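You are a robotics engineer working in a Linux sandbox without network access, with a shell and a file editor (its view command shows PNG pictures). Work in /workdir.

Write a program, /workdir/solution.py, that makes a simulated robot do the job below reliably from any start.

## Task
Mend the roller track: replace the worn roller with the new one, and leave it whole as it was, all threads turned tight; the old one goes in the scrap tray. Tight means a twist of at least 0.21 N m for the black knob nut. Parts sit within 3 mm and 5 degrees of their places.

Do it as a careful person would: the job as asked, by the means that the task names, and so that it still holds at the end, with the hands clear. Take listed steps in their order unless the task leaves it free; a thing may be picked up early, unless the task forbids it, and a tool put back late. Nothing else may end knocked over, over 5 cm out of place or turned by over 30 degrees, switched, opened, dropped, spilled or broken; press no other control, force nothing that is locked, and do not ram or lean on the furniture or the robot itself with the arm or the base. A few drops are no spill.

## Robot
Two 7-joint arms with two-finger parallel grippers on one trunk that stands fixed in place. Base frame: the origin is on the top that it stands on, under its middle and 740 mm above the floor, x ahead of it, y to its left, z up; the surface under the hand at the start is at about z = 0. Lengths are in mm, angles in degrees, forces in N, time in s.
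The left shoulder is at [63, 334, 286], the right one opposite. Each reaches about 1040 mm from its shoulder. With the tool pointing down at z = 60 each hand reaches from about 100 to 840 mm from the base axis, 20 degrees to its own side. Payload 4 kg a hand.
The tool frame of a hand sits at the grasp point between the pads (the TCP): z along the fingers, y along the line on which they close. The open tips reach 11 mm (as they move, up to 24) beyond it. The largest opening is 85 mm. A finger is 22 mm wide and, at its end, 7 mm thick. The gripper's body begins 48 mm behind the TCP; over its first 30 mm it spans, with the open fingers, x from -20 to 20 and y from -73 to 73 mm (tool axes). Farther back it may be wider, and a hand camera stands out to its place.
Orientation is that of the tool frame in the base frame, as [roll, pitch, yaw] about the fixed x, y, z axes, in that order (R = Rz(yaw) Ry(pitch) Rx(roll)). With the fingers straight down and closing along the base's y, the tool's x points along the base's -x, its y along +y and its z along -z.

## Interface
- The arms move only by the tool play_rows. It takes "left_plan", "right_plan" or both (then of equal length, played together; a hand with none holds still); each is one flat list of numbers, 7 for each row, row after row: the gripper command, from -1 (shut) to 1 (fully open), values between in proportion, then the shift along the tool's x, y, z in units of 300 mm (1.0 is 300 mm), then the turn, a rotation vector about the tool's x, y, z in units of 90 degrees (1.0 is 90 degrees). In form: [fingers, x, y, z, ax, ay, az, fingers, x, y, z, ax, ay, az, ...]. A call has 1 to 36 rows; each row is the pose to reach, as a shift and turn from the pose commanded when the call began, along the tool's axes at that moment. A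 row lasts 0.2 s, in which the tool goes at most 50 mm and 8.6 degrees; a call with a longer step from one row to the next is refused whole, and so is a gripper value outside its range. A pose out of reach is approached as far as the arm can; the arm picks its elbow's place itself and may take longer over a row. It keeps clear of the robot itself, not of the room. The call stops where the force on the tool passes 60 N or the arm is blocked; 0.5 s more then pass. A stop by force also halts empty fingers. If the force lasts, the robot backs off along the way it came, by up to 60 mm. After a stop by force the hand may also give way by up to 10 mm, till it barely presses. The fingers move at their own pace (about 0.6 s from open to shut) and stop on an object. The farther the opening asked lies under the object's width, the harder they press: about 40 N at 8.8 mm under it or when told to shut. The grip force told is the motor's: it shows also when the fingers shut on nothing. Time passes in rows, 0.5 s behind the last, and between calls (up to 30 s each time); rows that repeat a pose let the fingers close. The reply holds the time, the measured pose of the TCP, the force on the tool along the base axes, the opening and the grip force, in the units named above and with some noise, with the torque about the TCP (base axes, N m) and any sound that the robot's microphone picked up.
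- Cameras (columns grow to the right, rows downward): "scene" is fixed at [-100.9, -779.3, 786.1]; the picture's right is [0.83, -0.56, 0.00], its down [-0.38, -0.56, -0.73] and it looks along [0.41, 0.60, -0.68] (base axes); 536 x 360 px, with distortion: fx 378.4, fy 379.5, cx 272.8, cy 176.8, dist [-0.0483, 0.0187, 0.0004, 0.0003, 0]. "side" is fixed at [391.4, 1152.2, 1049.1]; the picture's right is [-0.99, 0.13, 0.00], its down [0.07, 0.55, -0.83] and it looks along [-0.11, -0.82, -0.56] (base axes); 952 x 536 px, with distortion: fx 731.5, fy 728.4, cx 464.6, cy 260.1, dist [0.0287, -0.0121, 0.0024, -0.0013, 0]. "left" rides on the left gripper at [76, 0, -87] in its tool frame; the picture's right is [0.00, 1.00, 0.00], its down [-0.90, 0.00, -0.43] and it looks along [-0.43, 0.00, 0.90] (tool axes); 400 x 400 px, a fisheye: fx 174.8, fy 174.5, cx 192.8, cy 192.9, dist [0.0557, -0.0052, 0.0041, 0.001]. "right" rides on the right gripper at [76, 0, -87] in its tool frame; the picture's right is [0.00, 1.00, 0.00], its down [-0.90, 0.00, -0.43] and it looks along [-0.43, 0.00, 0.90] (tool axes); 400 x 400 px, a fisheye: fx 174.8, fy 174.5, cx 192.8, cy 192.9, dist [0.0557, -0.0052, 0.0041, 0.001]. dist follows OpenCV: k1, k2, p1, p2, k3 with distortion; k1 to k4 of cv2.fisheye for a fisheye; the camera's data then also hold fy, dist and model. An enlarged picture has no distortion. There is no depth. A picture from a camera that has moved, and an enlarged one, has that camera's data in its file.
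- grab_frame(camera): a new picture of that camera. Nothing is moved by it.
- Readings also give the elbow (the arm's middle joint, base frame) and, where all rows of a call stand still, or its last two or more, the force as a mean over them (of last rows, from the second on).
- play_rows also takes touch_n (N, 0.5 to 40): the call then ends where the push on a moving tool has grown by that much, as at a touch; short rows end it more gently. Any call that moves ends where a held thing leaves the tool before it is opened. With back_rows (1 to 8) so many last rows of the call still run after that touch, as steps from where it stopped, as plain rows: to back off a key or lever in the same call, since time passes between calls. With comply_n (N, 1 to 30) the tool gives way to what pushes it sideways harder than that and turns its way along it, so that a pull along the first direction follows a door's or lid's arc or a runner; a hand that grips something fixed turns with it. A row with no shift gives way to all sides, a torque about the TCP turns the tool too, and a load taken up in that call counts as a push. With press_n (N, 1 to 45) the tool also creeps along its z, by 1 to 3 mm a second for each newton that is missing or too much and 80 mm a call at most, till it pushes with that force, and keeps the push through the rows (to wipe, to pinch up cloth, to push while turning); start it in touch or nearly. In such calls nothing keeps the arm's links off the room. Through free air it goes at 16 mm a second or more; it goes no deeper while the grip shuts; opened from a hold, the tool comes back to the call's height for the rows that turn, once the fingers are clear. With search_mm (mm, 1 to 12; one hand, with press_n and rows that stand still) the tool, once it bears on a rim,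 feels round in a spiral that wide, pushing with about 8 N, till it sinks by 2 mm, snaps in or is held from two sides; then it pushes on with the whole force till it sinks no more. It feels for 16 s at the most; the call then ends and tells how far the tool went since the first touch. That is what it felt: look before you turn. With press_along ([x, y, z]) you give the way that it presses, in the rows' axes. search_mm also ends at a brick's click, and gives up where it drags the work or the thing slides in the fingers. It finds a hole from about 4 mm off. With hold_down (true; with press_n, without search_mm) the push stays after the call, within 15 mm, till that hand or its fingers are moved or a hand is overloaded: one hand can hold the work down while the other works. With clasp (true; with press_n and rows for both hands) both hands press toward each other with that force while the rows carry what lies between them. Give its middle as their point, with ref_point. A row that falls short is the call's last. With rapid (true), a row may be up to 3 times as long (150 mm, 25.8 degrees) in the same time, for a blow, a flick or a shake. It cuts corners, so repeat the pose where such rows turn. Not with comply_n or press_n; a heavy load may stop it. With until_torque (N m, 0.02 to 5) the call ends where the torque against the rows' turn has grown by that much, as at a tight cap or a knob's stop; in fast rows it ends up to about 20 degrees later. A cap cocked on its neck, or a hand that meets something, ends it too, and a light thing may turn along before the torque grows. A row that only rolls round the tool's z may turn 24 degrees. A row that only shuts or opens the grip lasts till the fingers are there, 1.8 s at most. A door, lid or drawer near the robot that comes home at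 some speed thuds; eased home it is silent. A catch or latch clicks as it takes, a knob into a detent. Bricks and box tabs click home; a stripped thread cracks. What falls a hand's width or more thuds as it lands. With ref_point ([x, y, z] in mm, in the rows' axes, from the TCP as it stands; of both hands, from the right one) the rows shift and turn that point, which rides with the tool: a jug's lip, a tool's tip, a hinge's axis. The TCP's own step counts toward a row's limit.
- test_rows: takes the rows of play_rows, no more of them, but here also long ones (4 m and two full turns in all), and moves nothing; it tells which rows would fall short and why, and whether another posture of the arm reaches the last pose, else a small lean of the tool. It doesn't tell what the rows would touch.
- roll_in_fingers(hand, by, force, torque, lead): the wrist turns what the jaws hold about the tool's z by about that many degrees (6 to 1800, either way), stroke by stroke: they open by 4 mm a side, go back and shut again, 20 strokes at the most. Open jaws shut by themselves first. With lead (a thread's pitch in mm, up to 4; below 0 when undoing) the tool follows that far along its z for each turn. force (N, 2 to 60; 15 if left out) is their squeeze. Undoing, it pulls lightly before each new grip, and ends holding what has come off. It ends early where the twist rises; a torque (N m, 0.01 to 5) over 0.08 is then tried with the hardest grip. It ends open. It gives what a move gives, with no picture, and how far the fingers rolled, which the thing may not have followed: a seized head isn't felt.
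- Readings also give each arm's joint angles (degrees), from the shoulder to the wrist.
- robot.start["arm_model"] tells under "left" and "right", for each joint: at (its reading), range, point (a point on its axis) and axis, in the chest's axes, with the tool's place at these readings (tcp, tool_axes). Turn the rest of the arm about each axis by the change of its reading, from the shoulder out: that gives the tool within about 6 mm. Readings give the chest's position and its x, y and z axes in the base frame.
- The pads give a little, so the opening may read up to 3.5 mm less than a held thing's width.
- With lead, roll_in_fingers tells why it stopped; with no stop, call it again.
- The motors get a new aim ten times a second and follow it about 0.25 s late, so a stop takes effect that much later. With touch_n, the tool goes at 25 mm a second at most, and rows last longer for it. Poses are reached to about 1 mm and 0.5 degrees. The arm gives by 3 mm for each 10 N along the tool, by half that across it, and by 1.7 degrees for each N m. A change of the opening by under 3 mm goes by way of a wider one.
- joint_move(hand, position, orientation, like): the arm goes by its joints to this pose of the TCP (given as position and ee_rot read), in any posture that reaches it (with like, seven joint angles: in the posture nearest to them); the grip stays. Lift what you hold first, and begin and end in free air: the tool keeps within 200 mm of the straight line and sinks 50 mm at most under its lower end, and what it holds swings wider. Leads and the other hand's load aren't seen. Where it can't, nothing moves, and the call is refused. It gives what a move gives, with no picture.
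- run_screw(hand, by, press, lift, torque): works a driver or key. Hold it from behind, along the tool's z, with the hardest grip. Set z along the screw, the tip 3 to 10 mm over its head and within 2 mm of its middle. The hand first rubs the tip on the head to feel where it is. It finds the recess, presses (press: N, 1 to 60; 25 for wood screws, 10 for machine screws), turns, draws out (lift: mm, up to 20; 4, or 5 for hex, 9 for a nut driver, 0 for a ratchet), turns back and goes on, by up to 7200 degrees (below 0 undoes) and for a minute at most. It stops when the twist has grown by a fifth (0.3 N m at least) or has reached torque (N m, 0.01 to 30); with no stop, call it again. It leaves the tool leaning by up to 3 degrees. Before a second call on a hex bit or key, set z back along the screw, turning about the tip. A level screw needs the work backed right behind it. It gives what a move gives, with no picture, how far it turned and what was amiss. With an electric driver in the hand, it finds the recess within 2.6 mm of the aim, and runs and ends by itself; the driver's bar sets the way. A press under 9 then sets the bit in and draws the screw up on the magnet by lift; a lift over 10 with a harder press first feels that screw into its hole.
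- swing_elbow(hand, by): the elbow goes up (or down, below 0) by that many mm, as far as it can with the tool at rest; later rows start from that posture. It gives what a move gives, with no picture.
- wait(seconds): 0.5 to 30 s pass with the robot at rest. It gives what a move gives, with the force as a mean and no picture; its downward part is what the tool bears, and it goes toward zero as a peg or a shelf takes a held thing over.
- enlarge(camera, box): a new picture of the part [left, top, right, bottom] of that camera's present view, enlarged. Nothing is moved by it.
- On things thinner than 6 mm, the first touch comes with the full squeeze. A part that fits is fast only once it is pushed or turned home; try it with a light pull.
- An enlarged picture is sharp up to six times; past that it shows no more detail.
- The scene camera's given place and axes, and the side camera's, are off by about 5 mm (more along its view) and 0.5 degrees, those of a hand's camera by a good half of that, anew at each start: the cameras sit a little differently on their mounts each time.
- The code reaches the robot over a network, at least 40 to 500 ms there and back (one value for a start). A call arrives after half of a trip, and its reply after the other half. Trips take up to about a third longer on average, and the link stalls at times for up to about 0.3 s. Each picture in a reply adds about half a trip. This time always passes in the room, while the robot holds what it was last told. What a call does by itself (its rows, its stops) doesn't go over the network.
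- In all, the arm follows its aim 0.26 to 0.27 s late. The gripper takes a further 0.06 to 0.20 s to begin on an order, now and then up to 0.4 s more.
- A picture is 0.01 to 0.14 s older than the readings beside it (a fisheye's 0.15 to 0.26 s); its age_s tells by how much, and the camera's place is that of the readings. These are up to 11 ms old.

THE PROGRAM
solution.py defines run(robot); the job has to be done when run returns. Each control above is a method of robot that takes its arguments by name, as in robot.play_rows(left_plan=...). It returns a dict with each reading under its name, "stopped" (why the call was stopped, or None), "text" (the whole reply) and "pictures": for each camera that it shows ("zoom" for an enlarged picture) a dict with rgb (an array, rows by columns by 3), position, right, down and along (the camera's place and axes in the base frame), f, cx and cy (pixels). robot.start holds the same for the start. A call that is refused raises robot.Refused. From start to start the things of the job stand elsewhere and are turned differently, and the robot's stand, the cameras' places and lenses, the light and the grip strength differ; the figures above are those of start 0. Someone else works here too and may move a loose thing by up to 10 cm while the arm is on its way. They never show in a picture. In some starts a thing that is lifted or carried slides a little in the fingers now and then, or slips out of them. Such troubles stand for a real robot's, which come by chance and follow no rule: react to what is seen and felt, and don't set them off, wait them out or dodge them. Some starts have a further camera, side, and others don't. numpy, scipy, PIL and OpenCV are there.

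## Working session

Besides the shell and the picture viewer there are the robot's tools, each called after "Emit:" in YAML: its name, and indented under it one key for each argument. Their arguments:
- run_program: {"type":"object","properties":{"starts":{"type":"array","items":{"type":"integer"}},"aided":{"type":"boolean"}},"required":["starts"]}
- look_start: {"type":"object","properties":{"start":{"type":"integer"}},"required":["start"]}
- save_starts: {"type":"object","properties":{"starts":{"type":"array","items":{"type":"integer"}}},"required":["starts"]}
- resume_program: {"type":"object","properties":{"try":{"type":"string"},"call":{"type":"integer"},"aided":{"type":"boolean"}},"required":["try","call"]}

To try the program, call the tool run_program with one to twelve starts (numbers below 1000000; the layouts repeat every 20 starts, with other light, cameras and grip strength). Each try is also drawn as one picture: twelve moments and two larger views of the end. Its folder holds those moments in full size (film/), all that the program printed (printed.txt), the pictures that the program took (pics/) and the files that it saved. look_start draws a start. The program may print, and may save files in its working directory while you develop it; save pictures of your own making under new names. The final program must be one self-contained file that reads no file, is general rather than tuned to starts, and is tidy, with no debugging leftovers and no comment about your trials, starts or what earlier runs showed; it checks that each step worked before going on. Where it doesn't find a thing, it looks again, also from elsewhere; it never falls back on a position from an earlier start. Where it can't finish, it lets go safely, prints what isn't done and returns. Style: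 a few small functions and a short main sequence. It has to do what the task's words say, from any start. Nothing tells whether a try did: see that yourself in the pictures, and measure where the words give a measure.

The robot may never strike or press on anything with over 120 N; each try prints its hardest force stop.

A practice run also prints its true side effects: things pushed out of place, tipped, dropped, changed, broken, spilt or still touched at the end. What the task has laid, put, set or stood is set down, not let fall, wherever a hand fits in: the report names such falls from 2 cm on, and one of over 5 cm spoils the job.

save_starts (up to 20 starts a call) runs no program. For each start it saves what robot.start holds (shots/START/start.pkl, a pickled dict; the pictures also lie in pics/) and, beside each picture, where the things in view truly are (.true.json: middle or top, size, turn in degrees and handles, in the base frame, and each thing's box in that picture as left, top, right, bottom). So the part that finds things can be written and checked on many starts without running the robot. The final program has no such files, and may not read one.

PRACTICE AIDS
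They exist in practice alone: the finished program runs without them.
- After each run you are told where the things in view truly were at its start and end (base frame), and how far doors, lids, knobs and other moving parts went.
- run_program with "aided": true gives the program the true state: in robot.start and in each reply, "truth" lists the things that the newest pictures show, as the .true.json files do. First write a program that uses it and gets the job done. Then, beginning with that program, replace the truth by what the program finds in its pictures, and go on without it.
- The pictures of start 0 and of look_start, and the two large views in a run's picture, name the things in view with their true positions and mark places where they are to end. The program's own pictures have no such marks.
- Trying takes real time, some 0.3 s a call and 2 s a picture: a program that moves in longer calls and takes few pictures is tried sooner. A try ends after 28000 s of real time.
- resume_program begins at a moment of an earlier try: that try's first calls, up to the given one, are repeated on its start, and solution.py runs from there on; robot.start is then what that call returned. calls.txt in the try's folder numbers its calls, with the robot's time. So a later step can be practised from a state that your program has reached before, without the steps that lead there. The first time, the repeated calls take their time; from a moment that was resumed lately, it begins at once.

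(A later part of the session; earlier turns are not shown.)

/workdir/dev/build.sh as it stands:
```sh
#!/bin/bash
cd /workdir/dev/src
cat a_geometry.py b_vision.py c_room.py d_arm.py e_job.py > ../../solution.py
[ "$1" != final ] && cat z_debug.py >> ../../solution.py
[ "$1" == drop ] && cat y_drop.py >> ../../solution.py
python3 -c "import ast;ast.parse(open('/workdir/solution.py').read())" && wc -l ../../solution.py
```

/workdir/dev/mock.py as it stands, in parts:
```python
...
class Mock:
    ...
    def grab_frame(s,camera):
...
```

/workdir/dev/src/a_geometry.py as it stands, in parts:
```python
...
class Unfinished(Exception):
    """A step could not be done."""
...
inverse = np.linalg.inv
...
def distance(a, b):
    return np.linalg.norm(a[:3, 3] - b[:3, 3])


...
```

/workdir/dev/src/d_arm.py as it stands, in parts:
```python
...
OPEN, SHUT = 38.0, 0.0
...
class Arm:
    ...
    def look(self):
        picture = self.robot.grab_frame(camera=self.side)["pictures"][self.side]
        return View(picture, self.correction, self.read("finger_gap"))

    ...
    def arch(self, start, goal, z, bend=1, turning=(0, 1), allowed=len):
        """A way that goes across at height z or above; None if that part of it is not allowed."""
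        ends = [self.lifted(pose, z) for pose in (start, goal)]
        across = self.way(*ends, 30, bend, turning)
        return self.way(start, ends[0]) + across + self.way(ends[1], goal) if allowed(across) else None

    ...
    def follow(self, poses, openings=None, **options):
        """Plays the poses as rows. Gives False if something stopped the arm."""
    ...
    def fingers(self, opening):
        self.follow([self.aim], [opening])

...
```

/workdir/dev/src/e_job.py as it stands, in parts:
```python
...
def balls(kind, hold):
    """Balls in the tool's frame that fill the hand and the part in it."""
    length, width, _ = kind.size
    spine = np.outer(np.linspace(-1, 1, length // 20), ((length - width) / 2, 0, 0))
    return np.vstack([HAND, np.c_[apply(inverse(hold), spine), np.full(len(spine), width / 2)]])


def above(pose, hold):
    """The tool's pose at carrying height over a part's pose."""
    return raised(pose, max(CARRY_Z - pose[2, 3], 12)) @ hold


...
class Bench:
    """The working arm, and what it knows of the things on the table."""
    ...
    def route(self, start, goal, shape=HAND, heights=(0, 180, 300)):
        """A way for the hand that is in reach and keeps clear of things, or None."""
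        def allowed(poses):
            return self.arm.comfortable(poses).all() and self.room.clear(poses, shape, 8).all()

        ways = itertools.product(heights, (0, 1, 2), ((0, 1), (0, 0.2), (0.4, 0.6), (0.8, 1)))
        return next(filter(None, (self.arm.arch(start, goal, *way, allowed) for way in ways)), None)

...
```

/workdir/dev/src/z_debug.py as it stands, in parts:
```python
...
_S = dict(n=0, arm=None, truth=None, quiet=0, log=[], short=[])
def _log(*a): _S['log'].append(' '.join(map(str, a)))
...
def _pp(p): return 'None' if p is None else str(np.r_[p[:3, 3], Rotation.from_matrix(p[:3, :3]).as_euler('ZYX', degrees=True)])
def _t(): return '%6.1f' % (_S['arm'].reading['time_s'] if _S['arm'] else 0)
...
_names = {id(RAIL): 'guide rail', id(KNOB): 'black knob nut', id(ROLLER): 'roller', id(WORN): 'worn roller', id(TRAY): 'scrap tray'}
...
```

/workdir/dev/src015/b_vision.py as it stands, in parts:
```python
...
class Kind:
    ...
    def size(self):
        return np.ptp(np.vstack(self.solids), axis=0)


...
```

View /workdir/runs/029_start301/film.png

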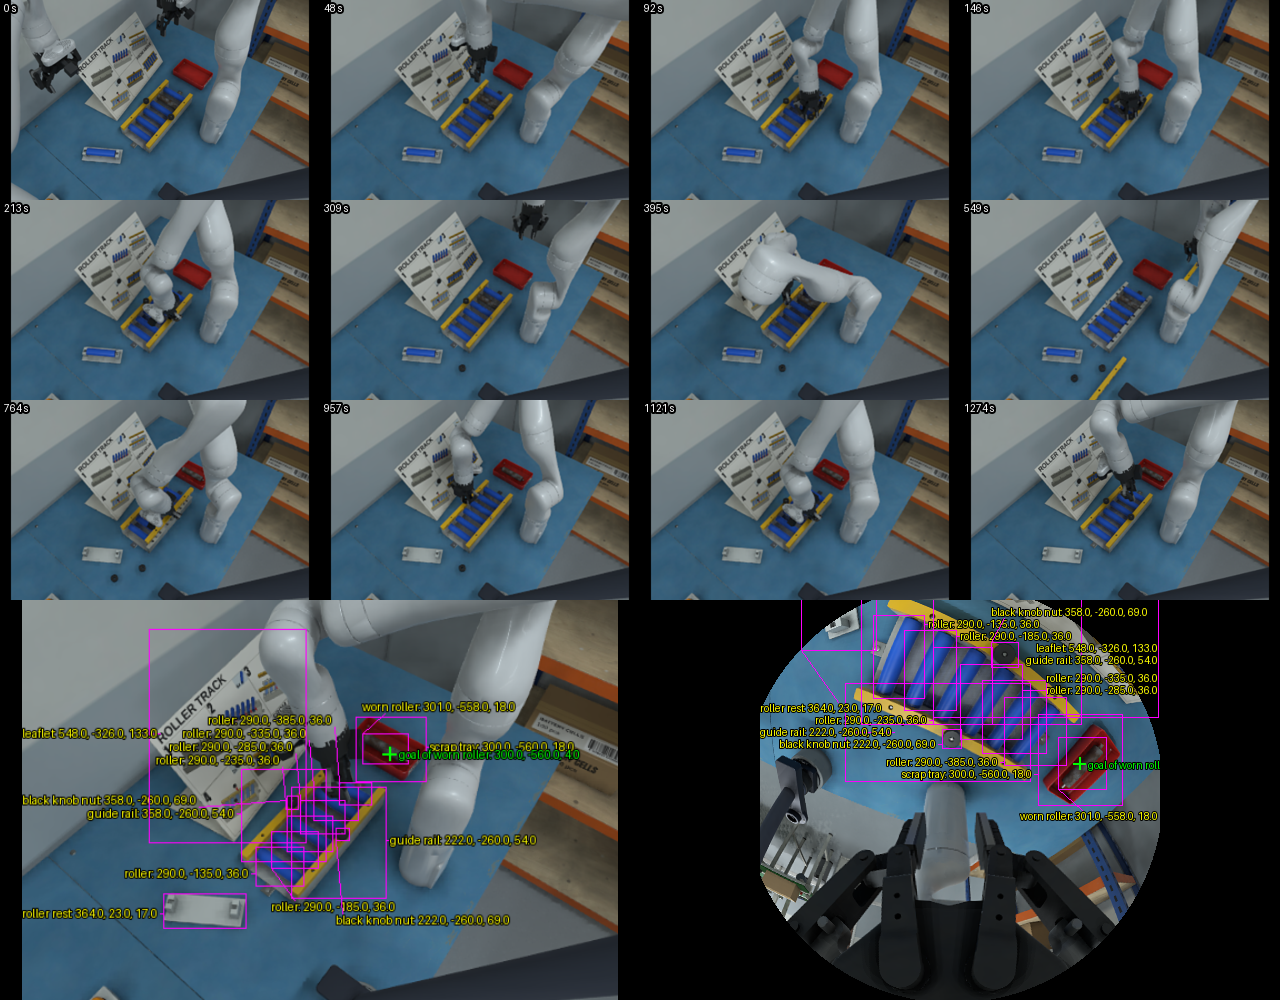

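```bash
cd /workdir/dev; ./build.sh debug; cd ../runs; for s in 301 302 303 308 310; do echo == $s; awk '{printf "%s:%s ", $2, substr($4,1,1)} END{print ""}' 029_start$s/calls.txt | sed 's/\.[0-9]:/:/g' | fold -w 230; done
```

```text
1057 ../../solution.py
== 301
2:p 10:p 14:j 16:p 25:j 26:j 27:g 32:p 32:g 39:p 39:g 43:p 44:g 47:p 51:j 52:g 55:j 56:g 61:j 61:g 71:j 72:g 76:j 77:g 80:j 81:g 85:j 86:t 89:p 91:p 92:p 97:p 103:p 108:p 114:p 118:p 125:p 129:p 135:p 139:p 145:p 150:p 156:p 160:p
 166:p 171:p 177:p 181:p 187:p 192:p 198:p 202:p 208:p 212:p 218:p 223:p 229:p 233:p 240:p 244:p 250:p 255:p 261:p 265:p 271:p 276:p 277:p 278:t 282:p 283:p 291:p 292:p 294:p 296:p 299:j 300:g 303:j 304:g 309:j 309:g 318:j 318:t 3
21:p 324:p 326:p 331:p 337:p 342:p 348:p 353:p 360:p 365:p 371:p 376:p 383:p 387:p 394:p 399:p 406:p 411:p 413:p 414:t 418:p 419:p 427:p 429:p 431:p 433:p 437:j 438:g 442:j 442:g 447:j 447:g 457:j 458:t 461:p 462:g 463:p 466:p 468
:p 468:g 472:p 476:p 477:p 485:p 486:p 488:p 490:p 493:j 493:g 497:j 497:g 502:j 503:g 517:j 517:t 521:p 521:g 523:p 526:p 527:p 528:g 531:p 536:p 537:p 545:p 546:p 548:p 551:p 554:j 554:g 559:j 559:g 563:j 563:g 570:j 571:t 574:p
 577:p 579:p 582:p 585:p 586:g 590:p 591:p 598:p 600:p 602:p 603:g 605:p 608:j 609:g 614:j 614:g 618:j 618:g 621:j 622:t 625:p 625:g 627:p 631:p 633:p 633:g 638:p 642:p 642:g 644:p 650:p 651:p 653:p 654:g 656:p 661:j 662:g 666:j 6
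67:g 670:j 671:g 683:j 684:t 687:p 687:g 689:p 694:p 695:p 696:g 701:p 706:p 706:g 708:p 713:p 714:p 716:p 716:g 719:p 725:j 726:g 730:j 731:g 734:j 735:g 742:j 742:t 745:p 746:g 748:p 753:p 754:p 755:g 760:p 764:p 764:g 766:p 771
:p 772:p 774:p 775:g 777:p 780:j 781:g 784:j 785:g 790:j 790:g 797:j 798:t 801:p 801:g 803:p 808:p 810:p 814:p 818:p 819:g 821:p 824:p 825:p 827:p 829:p 836:j 837:t 840:p 842:p 844:p 852:p 858:p 866:p 873:p 881:p 888:p 895:p 903:p
 911:p 918:p 926:p 934:p 942:p 949:p 956:p 957:p 959:p 961:p 962:p 964:p 965:p 967:p 968:p 971:p 978:j 979:g 982:j 983:g 988:j 988:g 995:j 996:t 999:p 1000:g 1001:p 1006:p 1007:p 1009:p 1011:p 1013:p 1015:j 1016:g 1019:j 1020:g 10
25:j 1025:g 1039:j 1039:t 1042:p 1043:g 1044:p 1049:p 1051:p 1056:p 1059:p 1060:g 1062:p 1065:p 1067:p 1068:p 1071:p 1073:j 1074:t 1077:p 1079:p 1081:p 1085:p 1091:p 1095:p 1101:p 1105:p 1111:p 1115:p 1120:p 1124:p 1130:p 1134:p 1
139:p 1143:p 1149:p 1154:p 1160:p 1164:p 1171:p 1175:p 1181:p 1185:p 1190:p 1194:p 1200:p 1204:p 1210:p 1214:p 1220:p 1224:p 1230:p 1234:p 1240:p 1245:p 1251:p 1255:p 1261:p 1264:p 1265:p 1266:p 1268:p 1270:p 1271:p 1273:p 
== 302
2:p 10:j 12:p 20:j 22:j 22:g 26:p 26:g 32:p 32:g 36:p 36:g 39:p 42:j 42:g 45:j 45:g 48:j 48:g 55:j 55:g 58:j 58:g 61:j 61:g 69:j 70:t 72:p 74:p 76:p 80:p 87:p 91:p 98:p 102:p 109:p 113:p 120:p 125:p 131:p 135:p 142:p 147:p 154:p 1
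58:p 160:p 160:t 163:p 164:p 171:p 173:p 174:p 176:p 181:j 181:g 184:j 184:g 188:j 188:g 196:j 196:t 199:p 201:p 202:p 207:p 214:p 218:p 224:p 229:p 236:p 241:p 247:p 252:p 258:p 263:p 269:p 274:p 281:p 285:p 287:p 288:t 291:p 292
:p 300:p 301:p 303:p 305:p 310:j 310:g 313:j 313:g 316:j 316:g 323:j 323:t 326:p 326:g 327:p 330:p 332:p 332:g 335:p 337:p 339:p 340:p 342:p 346:j 346:g 349:j 349:g 352:j 352:g 364:j 364:t 367:p 367:g 368:p 371:p 372:p 372:g 376:p
 378:p 379:p 387:p 388:p 390:p 392:p 396:j 396:g 399:j 399:g 402:j 402:g 410:j 410:t 413:p 413:g 414:p 417:p 418:p 418:g 421:p 425:p 426:p 433:p 435:p 436:p 438:p 443:j 443:g 446:j 446:g 449:j 449:g 453:j 453:t 456:p 459:p 460:p 4
64:p 467:p 467:g 470:p 472:p 478:p 479:p 481:p 481:g 485:p 486:j 487:g 490:j 490:g 493:j 493:g 499:j 500:t 502:p 502:g 504:p 507:p 508:p 508:g 512:p 516:p 516:g 517:p 523:p 524:p 525:p 525:g 527:p 531:j 531:g 534:j 534:g 537:j 537
:g 543:j 543:t 546:p 546:g 547:p 551:p 553:p 553:g 558:p 561:p 561:g 563:p 567:p 568:p 569:p 569:g 572:p 574:j 574:g 578:j 578:g 581:j 581:g 589:j 589:t 592:p 592:g 593:p 598:p 599:p 599:g 604:p 606:p 606:g 607:p 611:p 613:p 614:p
 614:g 616:p 619:j 619:g 622:j 622:g 625:j 626:g 631:j 632:t 634:p 634:g 636:p 640:p 641:p 646:p 650:p 650:g 651:p 653:p 659:p 660:p 661:p 663:p 670:j 670:t 673:p 675:p 676:p 684:p 690:p 698:p 706:p 713:p 720:p 728:p 736:p 743:p 7
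50:p 757:p 764:p 773:p 780:p 787:p 788:p 789:p 790:p 791:p 792:p 793:p 795:p 803:j 803:g 806:j 806:g 809:j 809:g 814:j 814:t 817:p 817:g 818:p 823:p 824:p 828:p 831:p 831:g 832:p 834:p 852:p 854:p 855:p 857:p 865:j 865:t 868:p 870
:p 871:p 879:p 885:p 892:p 899:p 906:p 913:p 920:p 927:p 935:p 941:p 949:p 956:p 963:p 970:p 977:p 978:p 979:p 979:p 981:p 982:p 983:p 984:p 984:p 985:p 988:p 989:p 990:p 
== 303
2:p 10:j 11:p 19:j 21:j 21:g 25:p 26:g 31:p 31:g 35:p 35:g 38:p 40:j 40:g 44:j 44:g 47:j 47:g 55:j 55:g 58:j 58:g 62:j 62:g 70:j 70:t 73:p 75:p 76:p 81:p 87:p 91:p 98:p 103:p 109:p 113:p 119:p 124:p 131:p 135:p 142:p 146:p 152:p 1
57:p 158:p 159:t 162:p 163:p 170:p 171:p 173:p 175:p 180:j 180:g 183:j 183:g 186:j 186:g 194:j 194:t 197:p 199:p 200:p 205:p 211:p 216:p 222:p 227:p 233:p 237:p 243:p 248:p 254:p 259:p 265:p 269:p 276:p 280:p 282:p 282:t 286:p 287
:p 294:p 295:p 297:p 299:p 303:j 303:g 306:j 306:g 309:j 309:g 316:j 316:t 319:p 319:g 320:p 323:p 324:p 324:g 327:p 334:p 335:p 342:p 343:p 344:p 346:p 349:j 349:g 353:j 353:g 356:j 356:g 363:j 363:t 365:p 365:g 367:p 369:p 370:p
 370:g 373:p 377:p 378:p 385:p 386:p 388:p 390:p 394:j 394:g 397:j 397:g 401:j 401:g 404:j 404:t 407:p 410:p 411:p 414:p 417:p 417:g 421:p 422:p 429:p 430:p 431:p 431:g 433:p 435:j 435:g 438:j 438:g 441:j 441:g 446:j 446:t 448:p 4
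48:g 450:p 453:p 454:p 454:g 458:p 462:p 462:g 463:p 469:p 470:p 471:p 471:g 473:p 478:j 478:g 482:j 482:g 485:j 485:g 490:j 490:t 493:p 493:g 494:p 499:p 500:p 500:g 504:p 508:p 508:g 510:p 513:p 519:p 520:p 521:p 521:g 523:p 526
:j 526:g 530:j 530:g 533:j 533:g 540:j 540:t 543:p 543:g 544:p 548:p 550:p 550:g 554:p 561:p 561:g 562:p 565:p 572:p 573:p 574:p 574:g 576:p 578:j 579:g 582:j 582:g 585:j 585:g 593:j 593:t 596:p 596:g 597:p 601:p 603:p 607:p 609:p
 610:p 611:p 613:p 615:j 615:g 618:j 618:g 622:j 622:g 634:p 634:g 641:j 641:g 650:j 650:g 659:j 659:g 663:j 663:g 667:j 667:g 670:j 670:g 686:j 686:t 689:p 689:g 690:p 693:p 694:p 695:p 697:p 699:j 699:g 702:j 702:g 706:j 706:g 7
10:j 710:g 719:j 719:g 728:j 728:g 733:p 733:g 749:j 749:t 752:p 752:g 755:p 760:p 761:p 765:p 768:p 768:g 769:p 771:p 775:p 776:p 777:p 779:p 784:j 784:t 787:p 789:p 790:p 798:p 803:p 811:p 817:p 825:p 831:p 839:p 847:p 854:p 861
:p 868:p 875:p 882:p 888:p 895:p 896:p 897:p 898:p 898:p 900:p 901:p 902:p 910:j 910:g 913:j 913:g 917:j 917:g 922:j 922:t 924:p 924:g 926:p 930:p 931:p 936:p 939:p 939:g 940:p 943:p 944:p 945:p 946:p 955:j 955:t 957:p 959:p 960:p
 969:p 975:p 983:p 989:p 997:p 1003:p 1011:p 1017:p 1025:p 1031:p 1039:p 1045:p 1053:p 1060:p 1066:p 1067:p 1068:p 1069:p 1070:p 1071:p 1072:p 1074:p 1075:p 1077:p 
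== 308
2:p 10:j 12:p 20:j 21:j 22:g 27:p 27:g 33:p 33:g 38:p 38:g 40:p 44:j 44:g 47:j 48:g 52:j 53:g 59:j 59:g 64:j 64:g 67:j 68:g 72:j 72:t 75:p 77:p 78:p 83:p 89:p 93:p 99:p 103:p 109:p 113:p 119:p 123:p 129:p 134:p 139:p 143:p 150:p 1
54:p 160:p 164:p 170:p 174:p 180:p 184:p 190:p 194:p 200:p 205:p 211:p 215:p 221:p 225:p 231:p 235:p 240:p 245:p 251:p 255:p 261:p 265:p 271:p 275:p 281:p 285:p 291:p 295:p 301:p 305:p 307:p 307:t 311:p 312:p 320:p 322:p 324:p 326
:p 328:j 329:g 332:j 332:g 337:j 337:g 346:j 346:t 349:p 351:p 353:p 358:p 364:p 369:p 376:p 380:p 387:p 392:p 399:p 404:p 411:p 416:p 422:p 427:p 434:p 439:p 441:p 442:t 445:p 446:p 454:p 456:p 457:p 460:p 465:j 466:g 469:j 469:g
 474:j 474:g 484:j 484:t 487:p 488:g 489:p 492:p 493:p 494:g 497:p 503:p 504:p 512:p 513:p 515:p 517:p 521:j 521:g 524:j 524:g 529:j 529:g 540:j 541:t 543:p 544:g 545:p 548:p 550:p 550:g 553:p 559:p 561:p 568:p 569:p 571:p 573:p 5
77:j 578:g 582:j 583:g 586:j 586:g 591:j 591:t 594:p 598:p 599:p 602:p 605:p 606:g 610:p 611:p 618:p 619:p 621:p 622:g 624:p 627:j 627:g 632:j 632:g 635:j 635:g 640:j 640:t 643:p 643:g 645:p 649:p 650:p 650:g 654:p 658:p 658:g 660
:p 666:p 667:p 668:p 669:g 671:p 675:j 675:g 680:j 680:g 683:j 684:g 691:j 691:t 694:p 695:g 696:p 701:p 702:p 704:p 706:p 710:j 710:g 715:j 715:g 718:j 718:g 730:j 731:t 733:p 734:g 735:p 740:p 741:p 742:g 747:p 752:p 752:g 754:p
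 756:p 762:p 768:p 769:p 770:p 771:g 773:p 778:j 778:g 781:j 781:g 786:j 786:g 793:j 794:t 797:p 797:g 798:p 803:p 804:p 805:g 810:p 815:p 816:g 817:p 821:p 828:p 829:p 831:p 831:g 833:p 836:j 836:g 840:j 840:g 844:j 845:g 852:j 8
52:t 855:p 855:g 857:p 861:p 863:p 867:p 871:p 871:g 873:p 875:p 893:p 895:p 896:p 898:p 906:j 906:t 909:p 911:p 913:p 920:p 926:p 934:p 941:p 948:p 955:p 963:p 969:p 977:p 984:p 992:p 998:p 1006:p 1013:p 1020:p 1021:p 1022:p 1023
:p 1024:p 1025:p 1026:p 1027:p 1028:p 1029:p 1031:p 1032:p 1034:p 1042:j 1042:g 1045:j 1046:g 1050:j 1051:g 1058:j 1058:t 1061:p 1061:g 1063:p 1068:p 1069:p 1074:p 1077:p 1078:g 1079:p 1082:p 1084:p 1085:p 1087:p 1090:j 1090:t 109
3:p 1095:p 1097:p 1101:p 1108:p 1112:p 1118:p 1122:p 1128:p 1133:p 1139:p 1143:p 1149:p 1153:p 1160:p 1164:p 1170:p 1174:p 1180:p 1184:p 1190:p 1195:p 1201:p 1205:p 1211:p 1215:p 1221:p 1226:p 1232:p 1236:p 1242:p 1246:p 1252:p 12
56:p 1257:p 1259:p 1265:p 1266:p 1267:p 1269:p 1270:p 
== 310
2:p 10:j 11:p 19:j 21:j 21:g 25:p 25:g 31:p 32:g 35:p 35:g 38:p 42:j 42:g 45:j 45:g 49:j 49:g 55:j 55:g 59:j 60:g 62:j 63:g 66:j 66:t 69:p 71:p 73:p 77:p 83:p 88:p 94:p 98:p 105:p 109:p 115:p 120:p 126:p 130:p 136:p 141:p 147:p 15
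1:p 157:p 162:p 168:p 172:p 178:p 183:p 189:p 194:p 200:p 204:p 210:p 215:p 221:p 225:p 231:p 236:p 237:p 238:t 241:p 243:p 250:p 251:p 252:p 254:p 257:j 257:g 260:j 260:g 264:j 264:g 272:j 272:t 275:p 277:p 278:p 283:p 289:p 294:
p 300:p 305:p 311:p 316:p 322:p 327:p 334:p 338:p 345:p 349:p 356:p 360:p 362:p 363:t 366:p 367:p 375:p 376:p 377:p 379:p 383:j 383:g 386:j 386:g 390:j 390:g 400:j 400:t 402:p 402:g 404:p 406:p 408:p 408:g 411:p 415:p 416:p 423:p 
424:p 426:p 428:p 430:j 430:g 433:j 433:g 437:j 437:g 449:j 449:t 451:p 452:g 453:p 455:p 456:p 457:g 460:p 464:p 465:p 472:p 473:p 475:p 477:p 481:j 481:g 485:j 485:g 488:j 488:g 494:j 494:t 497:p 500:p 501:p 504:p 507:p 507:g 51
1:p 512:p 519:p 520:p 521:p 522:g 524:p 526:j 526:g 530:j 530:g 533:j 533:g 538:j 538:t 540:p 541:g 542:p 545:p 546:p 547:g 551:p 554:p 554:g 556:p 561:p 563:p 564:p 564:g 566:p 570:j 571:g 575:j 575:g 578:j 578:g 584:j 584:t 587:
p 587:g 588:p 593:p 594:p 594:g 599:p 603:p 603:g 605:p 609:p 610:p 612:p 612:g 614:p 618:j 618:g 622:j 622:g 625:j 625:g 633:j 633:t 636:p 636:g 637:p 642:p 643:p 643:g 648:p 651:p 652:g 653:p 657:p 658:p 660:p 660:g 662:p 664:j 
664:g 667:j 667:g 671:j 672:g 678:j 678:t 681:p 681:g 682:p 687:p 688:p 693:p 696:p 696:g 698:p 700:p 701:p 702:p 704:p 712:j 712:t 715:p 717:p 718:p 725:p 731:p 740:p 746:p 754:p 760:p 768:p 775:p 782:p 789:p 797:p 805:p 812:p 81
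9:p 826:p 827:p 828:p 829:p 831:p 832:p 834:p 841:j 841:g 844:j 844:g 848:j 848:g 855:j 855:t 858:p 858:g 859:p 864:p 865:p 866:p 868:p 870:p 872:j 872:g 875:j 875:g 879:j 879:g 891:j 891:t 893:p 894:g 895:p 899:p 901:p 905:p 909:
p 909:g 910:p 913:p 918:p 919:p 920:p 922:p 926:j 926:t 928:p 930:p 932:p 936:p 941:p 946:p 951:p 956:p 961:p 965:p 972:p 976:p 983:p 987:p 992:p 996:p 1002:p 1006:p 1012:p 1016:p 1022:p 1026:p 1031:p 1036:p 1041:p 1045:p 1052:p 1
056:p 1062:p 1066:p 1072:p 1076:p 1082:p 1087:p 1093:p 1094:p 1095:p 1096:p 1096:p 1097:p 1099:p 1100:p 
```

```bash
cd /workdir/runs; cat > ../dev/pm.py <<'EOF'
# pm.py out ncols rundir:t0:t1 ...  montage of the program's own pictures between two robot times
import sys, glob, cv2, numpy as np
out, nc = sys.argv[1], int(sys.argv[2]); ims = []
for spec in sys.argv[3:]:
    d, t0, t1 = spec.split(':'); d = '/workdir/runs/' + d
    calls = [l.split() for l in open(d + '/calls.txt')]
    grabs = [c for c in calls if c[3] == 'grab_frame']
    pics = sorted(p for p in glob.glob(d + '/pics/*.png') if not p.split('/')[-1].startswith('000'))
    assert len(pics) == len(grabs), (len(pics), len(grabs))
    for c, p in zip(grabs, pics):
        if float(t0) <= float(c[1]) <= float(t1):
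            im = cv2.imread(p); im = cv2.resize(im, (400, 400)); cv2.putText(im, d[-3:] + ' t=' + c[1], (4, 16), 0, 0.55, (0, 255, 255), 1); ims.append(im)
while len(ims) % nc: ims.append(np.zeros_like(ims[0]))
cv2.imwrite(out, np.vstack([np.hstack(ims[i:i + nc]) for i in range(0, len(ims), nc)]))
EOF
python3 ../dev/pm.py ../dev/m.png 4 029_start302:330:355 029_start303:595:623 029_start303:688:705 029_start303:750:753
```

```text
(no output)
```

View /workdir/dev/m.png

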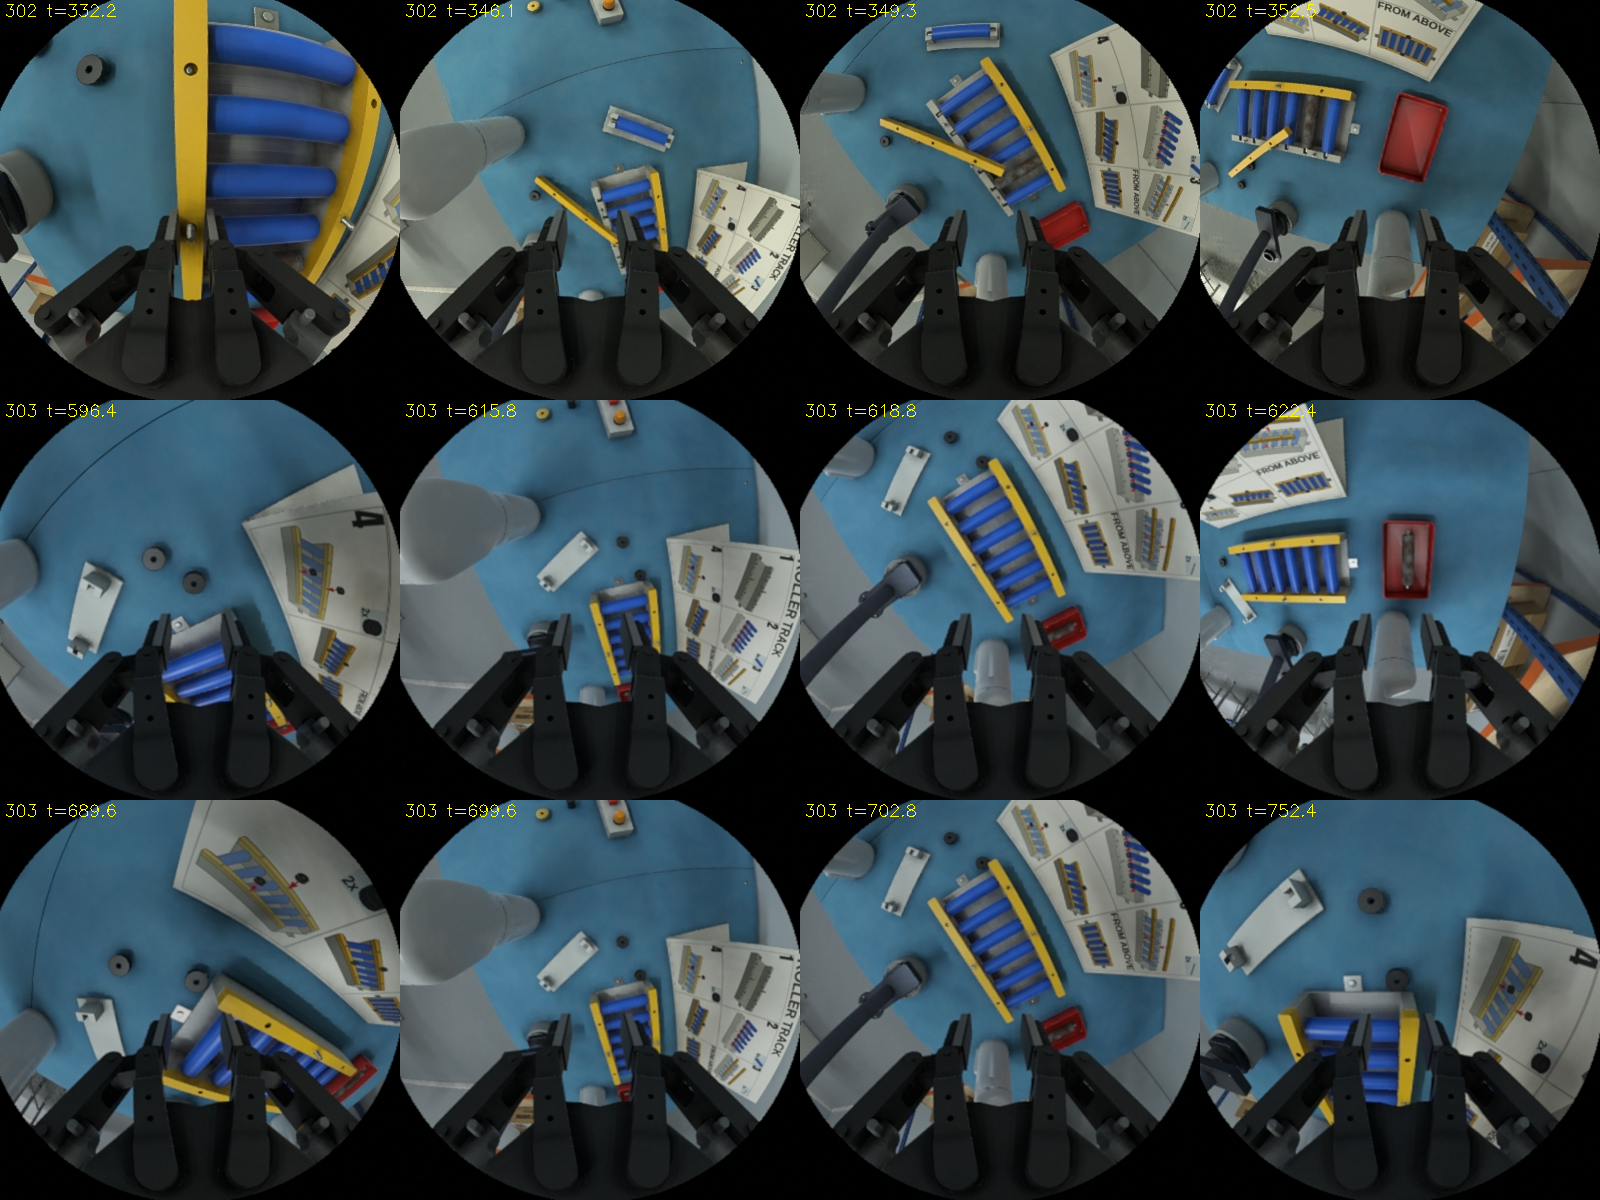

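```bash
cd /workdir/dev; cat > src/y_drop.py <<'EOF'

# ======================= DEV ONLY: let parts go in mid-carry, to practise finding them again =======================
_D = dict(rng=None, done=set(), p=0.4, kinds=None)
_carry = Bench.carry
def _c(self, target):
    arm, part = self.arm, self.held
    if _D['rng'] is None:
        _D['rng'] = np.random.default_rng(int(abs(np.sum(arm.robot.start['right_position'])) * 10 + np.sum(arm.robot.start['pictures']['scene']['rgb'])) + SEED)
    key = (part.name, part.home is not None and distance(target, part.home) < 10)
    first = key not in _D['done']; _D['done'].add(key)
    if not first or _D['rng'].random() > _D['p'] or (_D['kinds'] and not any(k in part.name for k in _D['kinds'])):
        return _carry(self, target)
    goal = above(target, self.hold)
    poses = self.route(arm.aim, goal, balls(part.kind, self.hold)) or arm.arch(arm.aim, goal, 0)
    k = int(_D['rng'].integers(0, len(poses)))
    poses = poses[:k + 1] + [poses[k]] * 4
    op = [SHUT] * (k + 1) + [part.kind.size[1] + 9] * 2 + [SHUT] * 2
    _log(_t(), '## DROP', part.name, 'row', k, 'at', _pp(poses[k] @ inverse(self.hold)))
    arm.follow(poses, op); arm.fingers(SHUT)
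    T = [t for t in arm.robot.grab_frame(camera='scene').get('truth') or [] if t['name'] == _names[id(part.kind)] and 'centre' in t]
    at = (poses[k] @ inverse(self.hold))[:3, 3]
    _log(_t(), '## LANDED', [(t['centre'], t['yaw'], t['tilt']) for t in sorted(T, key=lambda t: np.linalg.norm((t['centre'] - at)[:2]))[:2]])
    _S['short'].append(_t() + ' DROP ' + part.name)
    raise Unfinished('dropped')
Bench.carry = _c
SEED = 0
EOF
./build.sh drop
```

```text
1083 ../../solution.py
```

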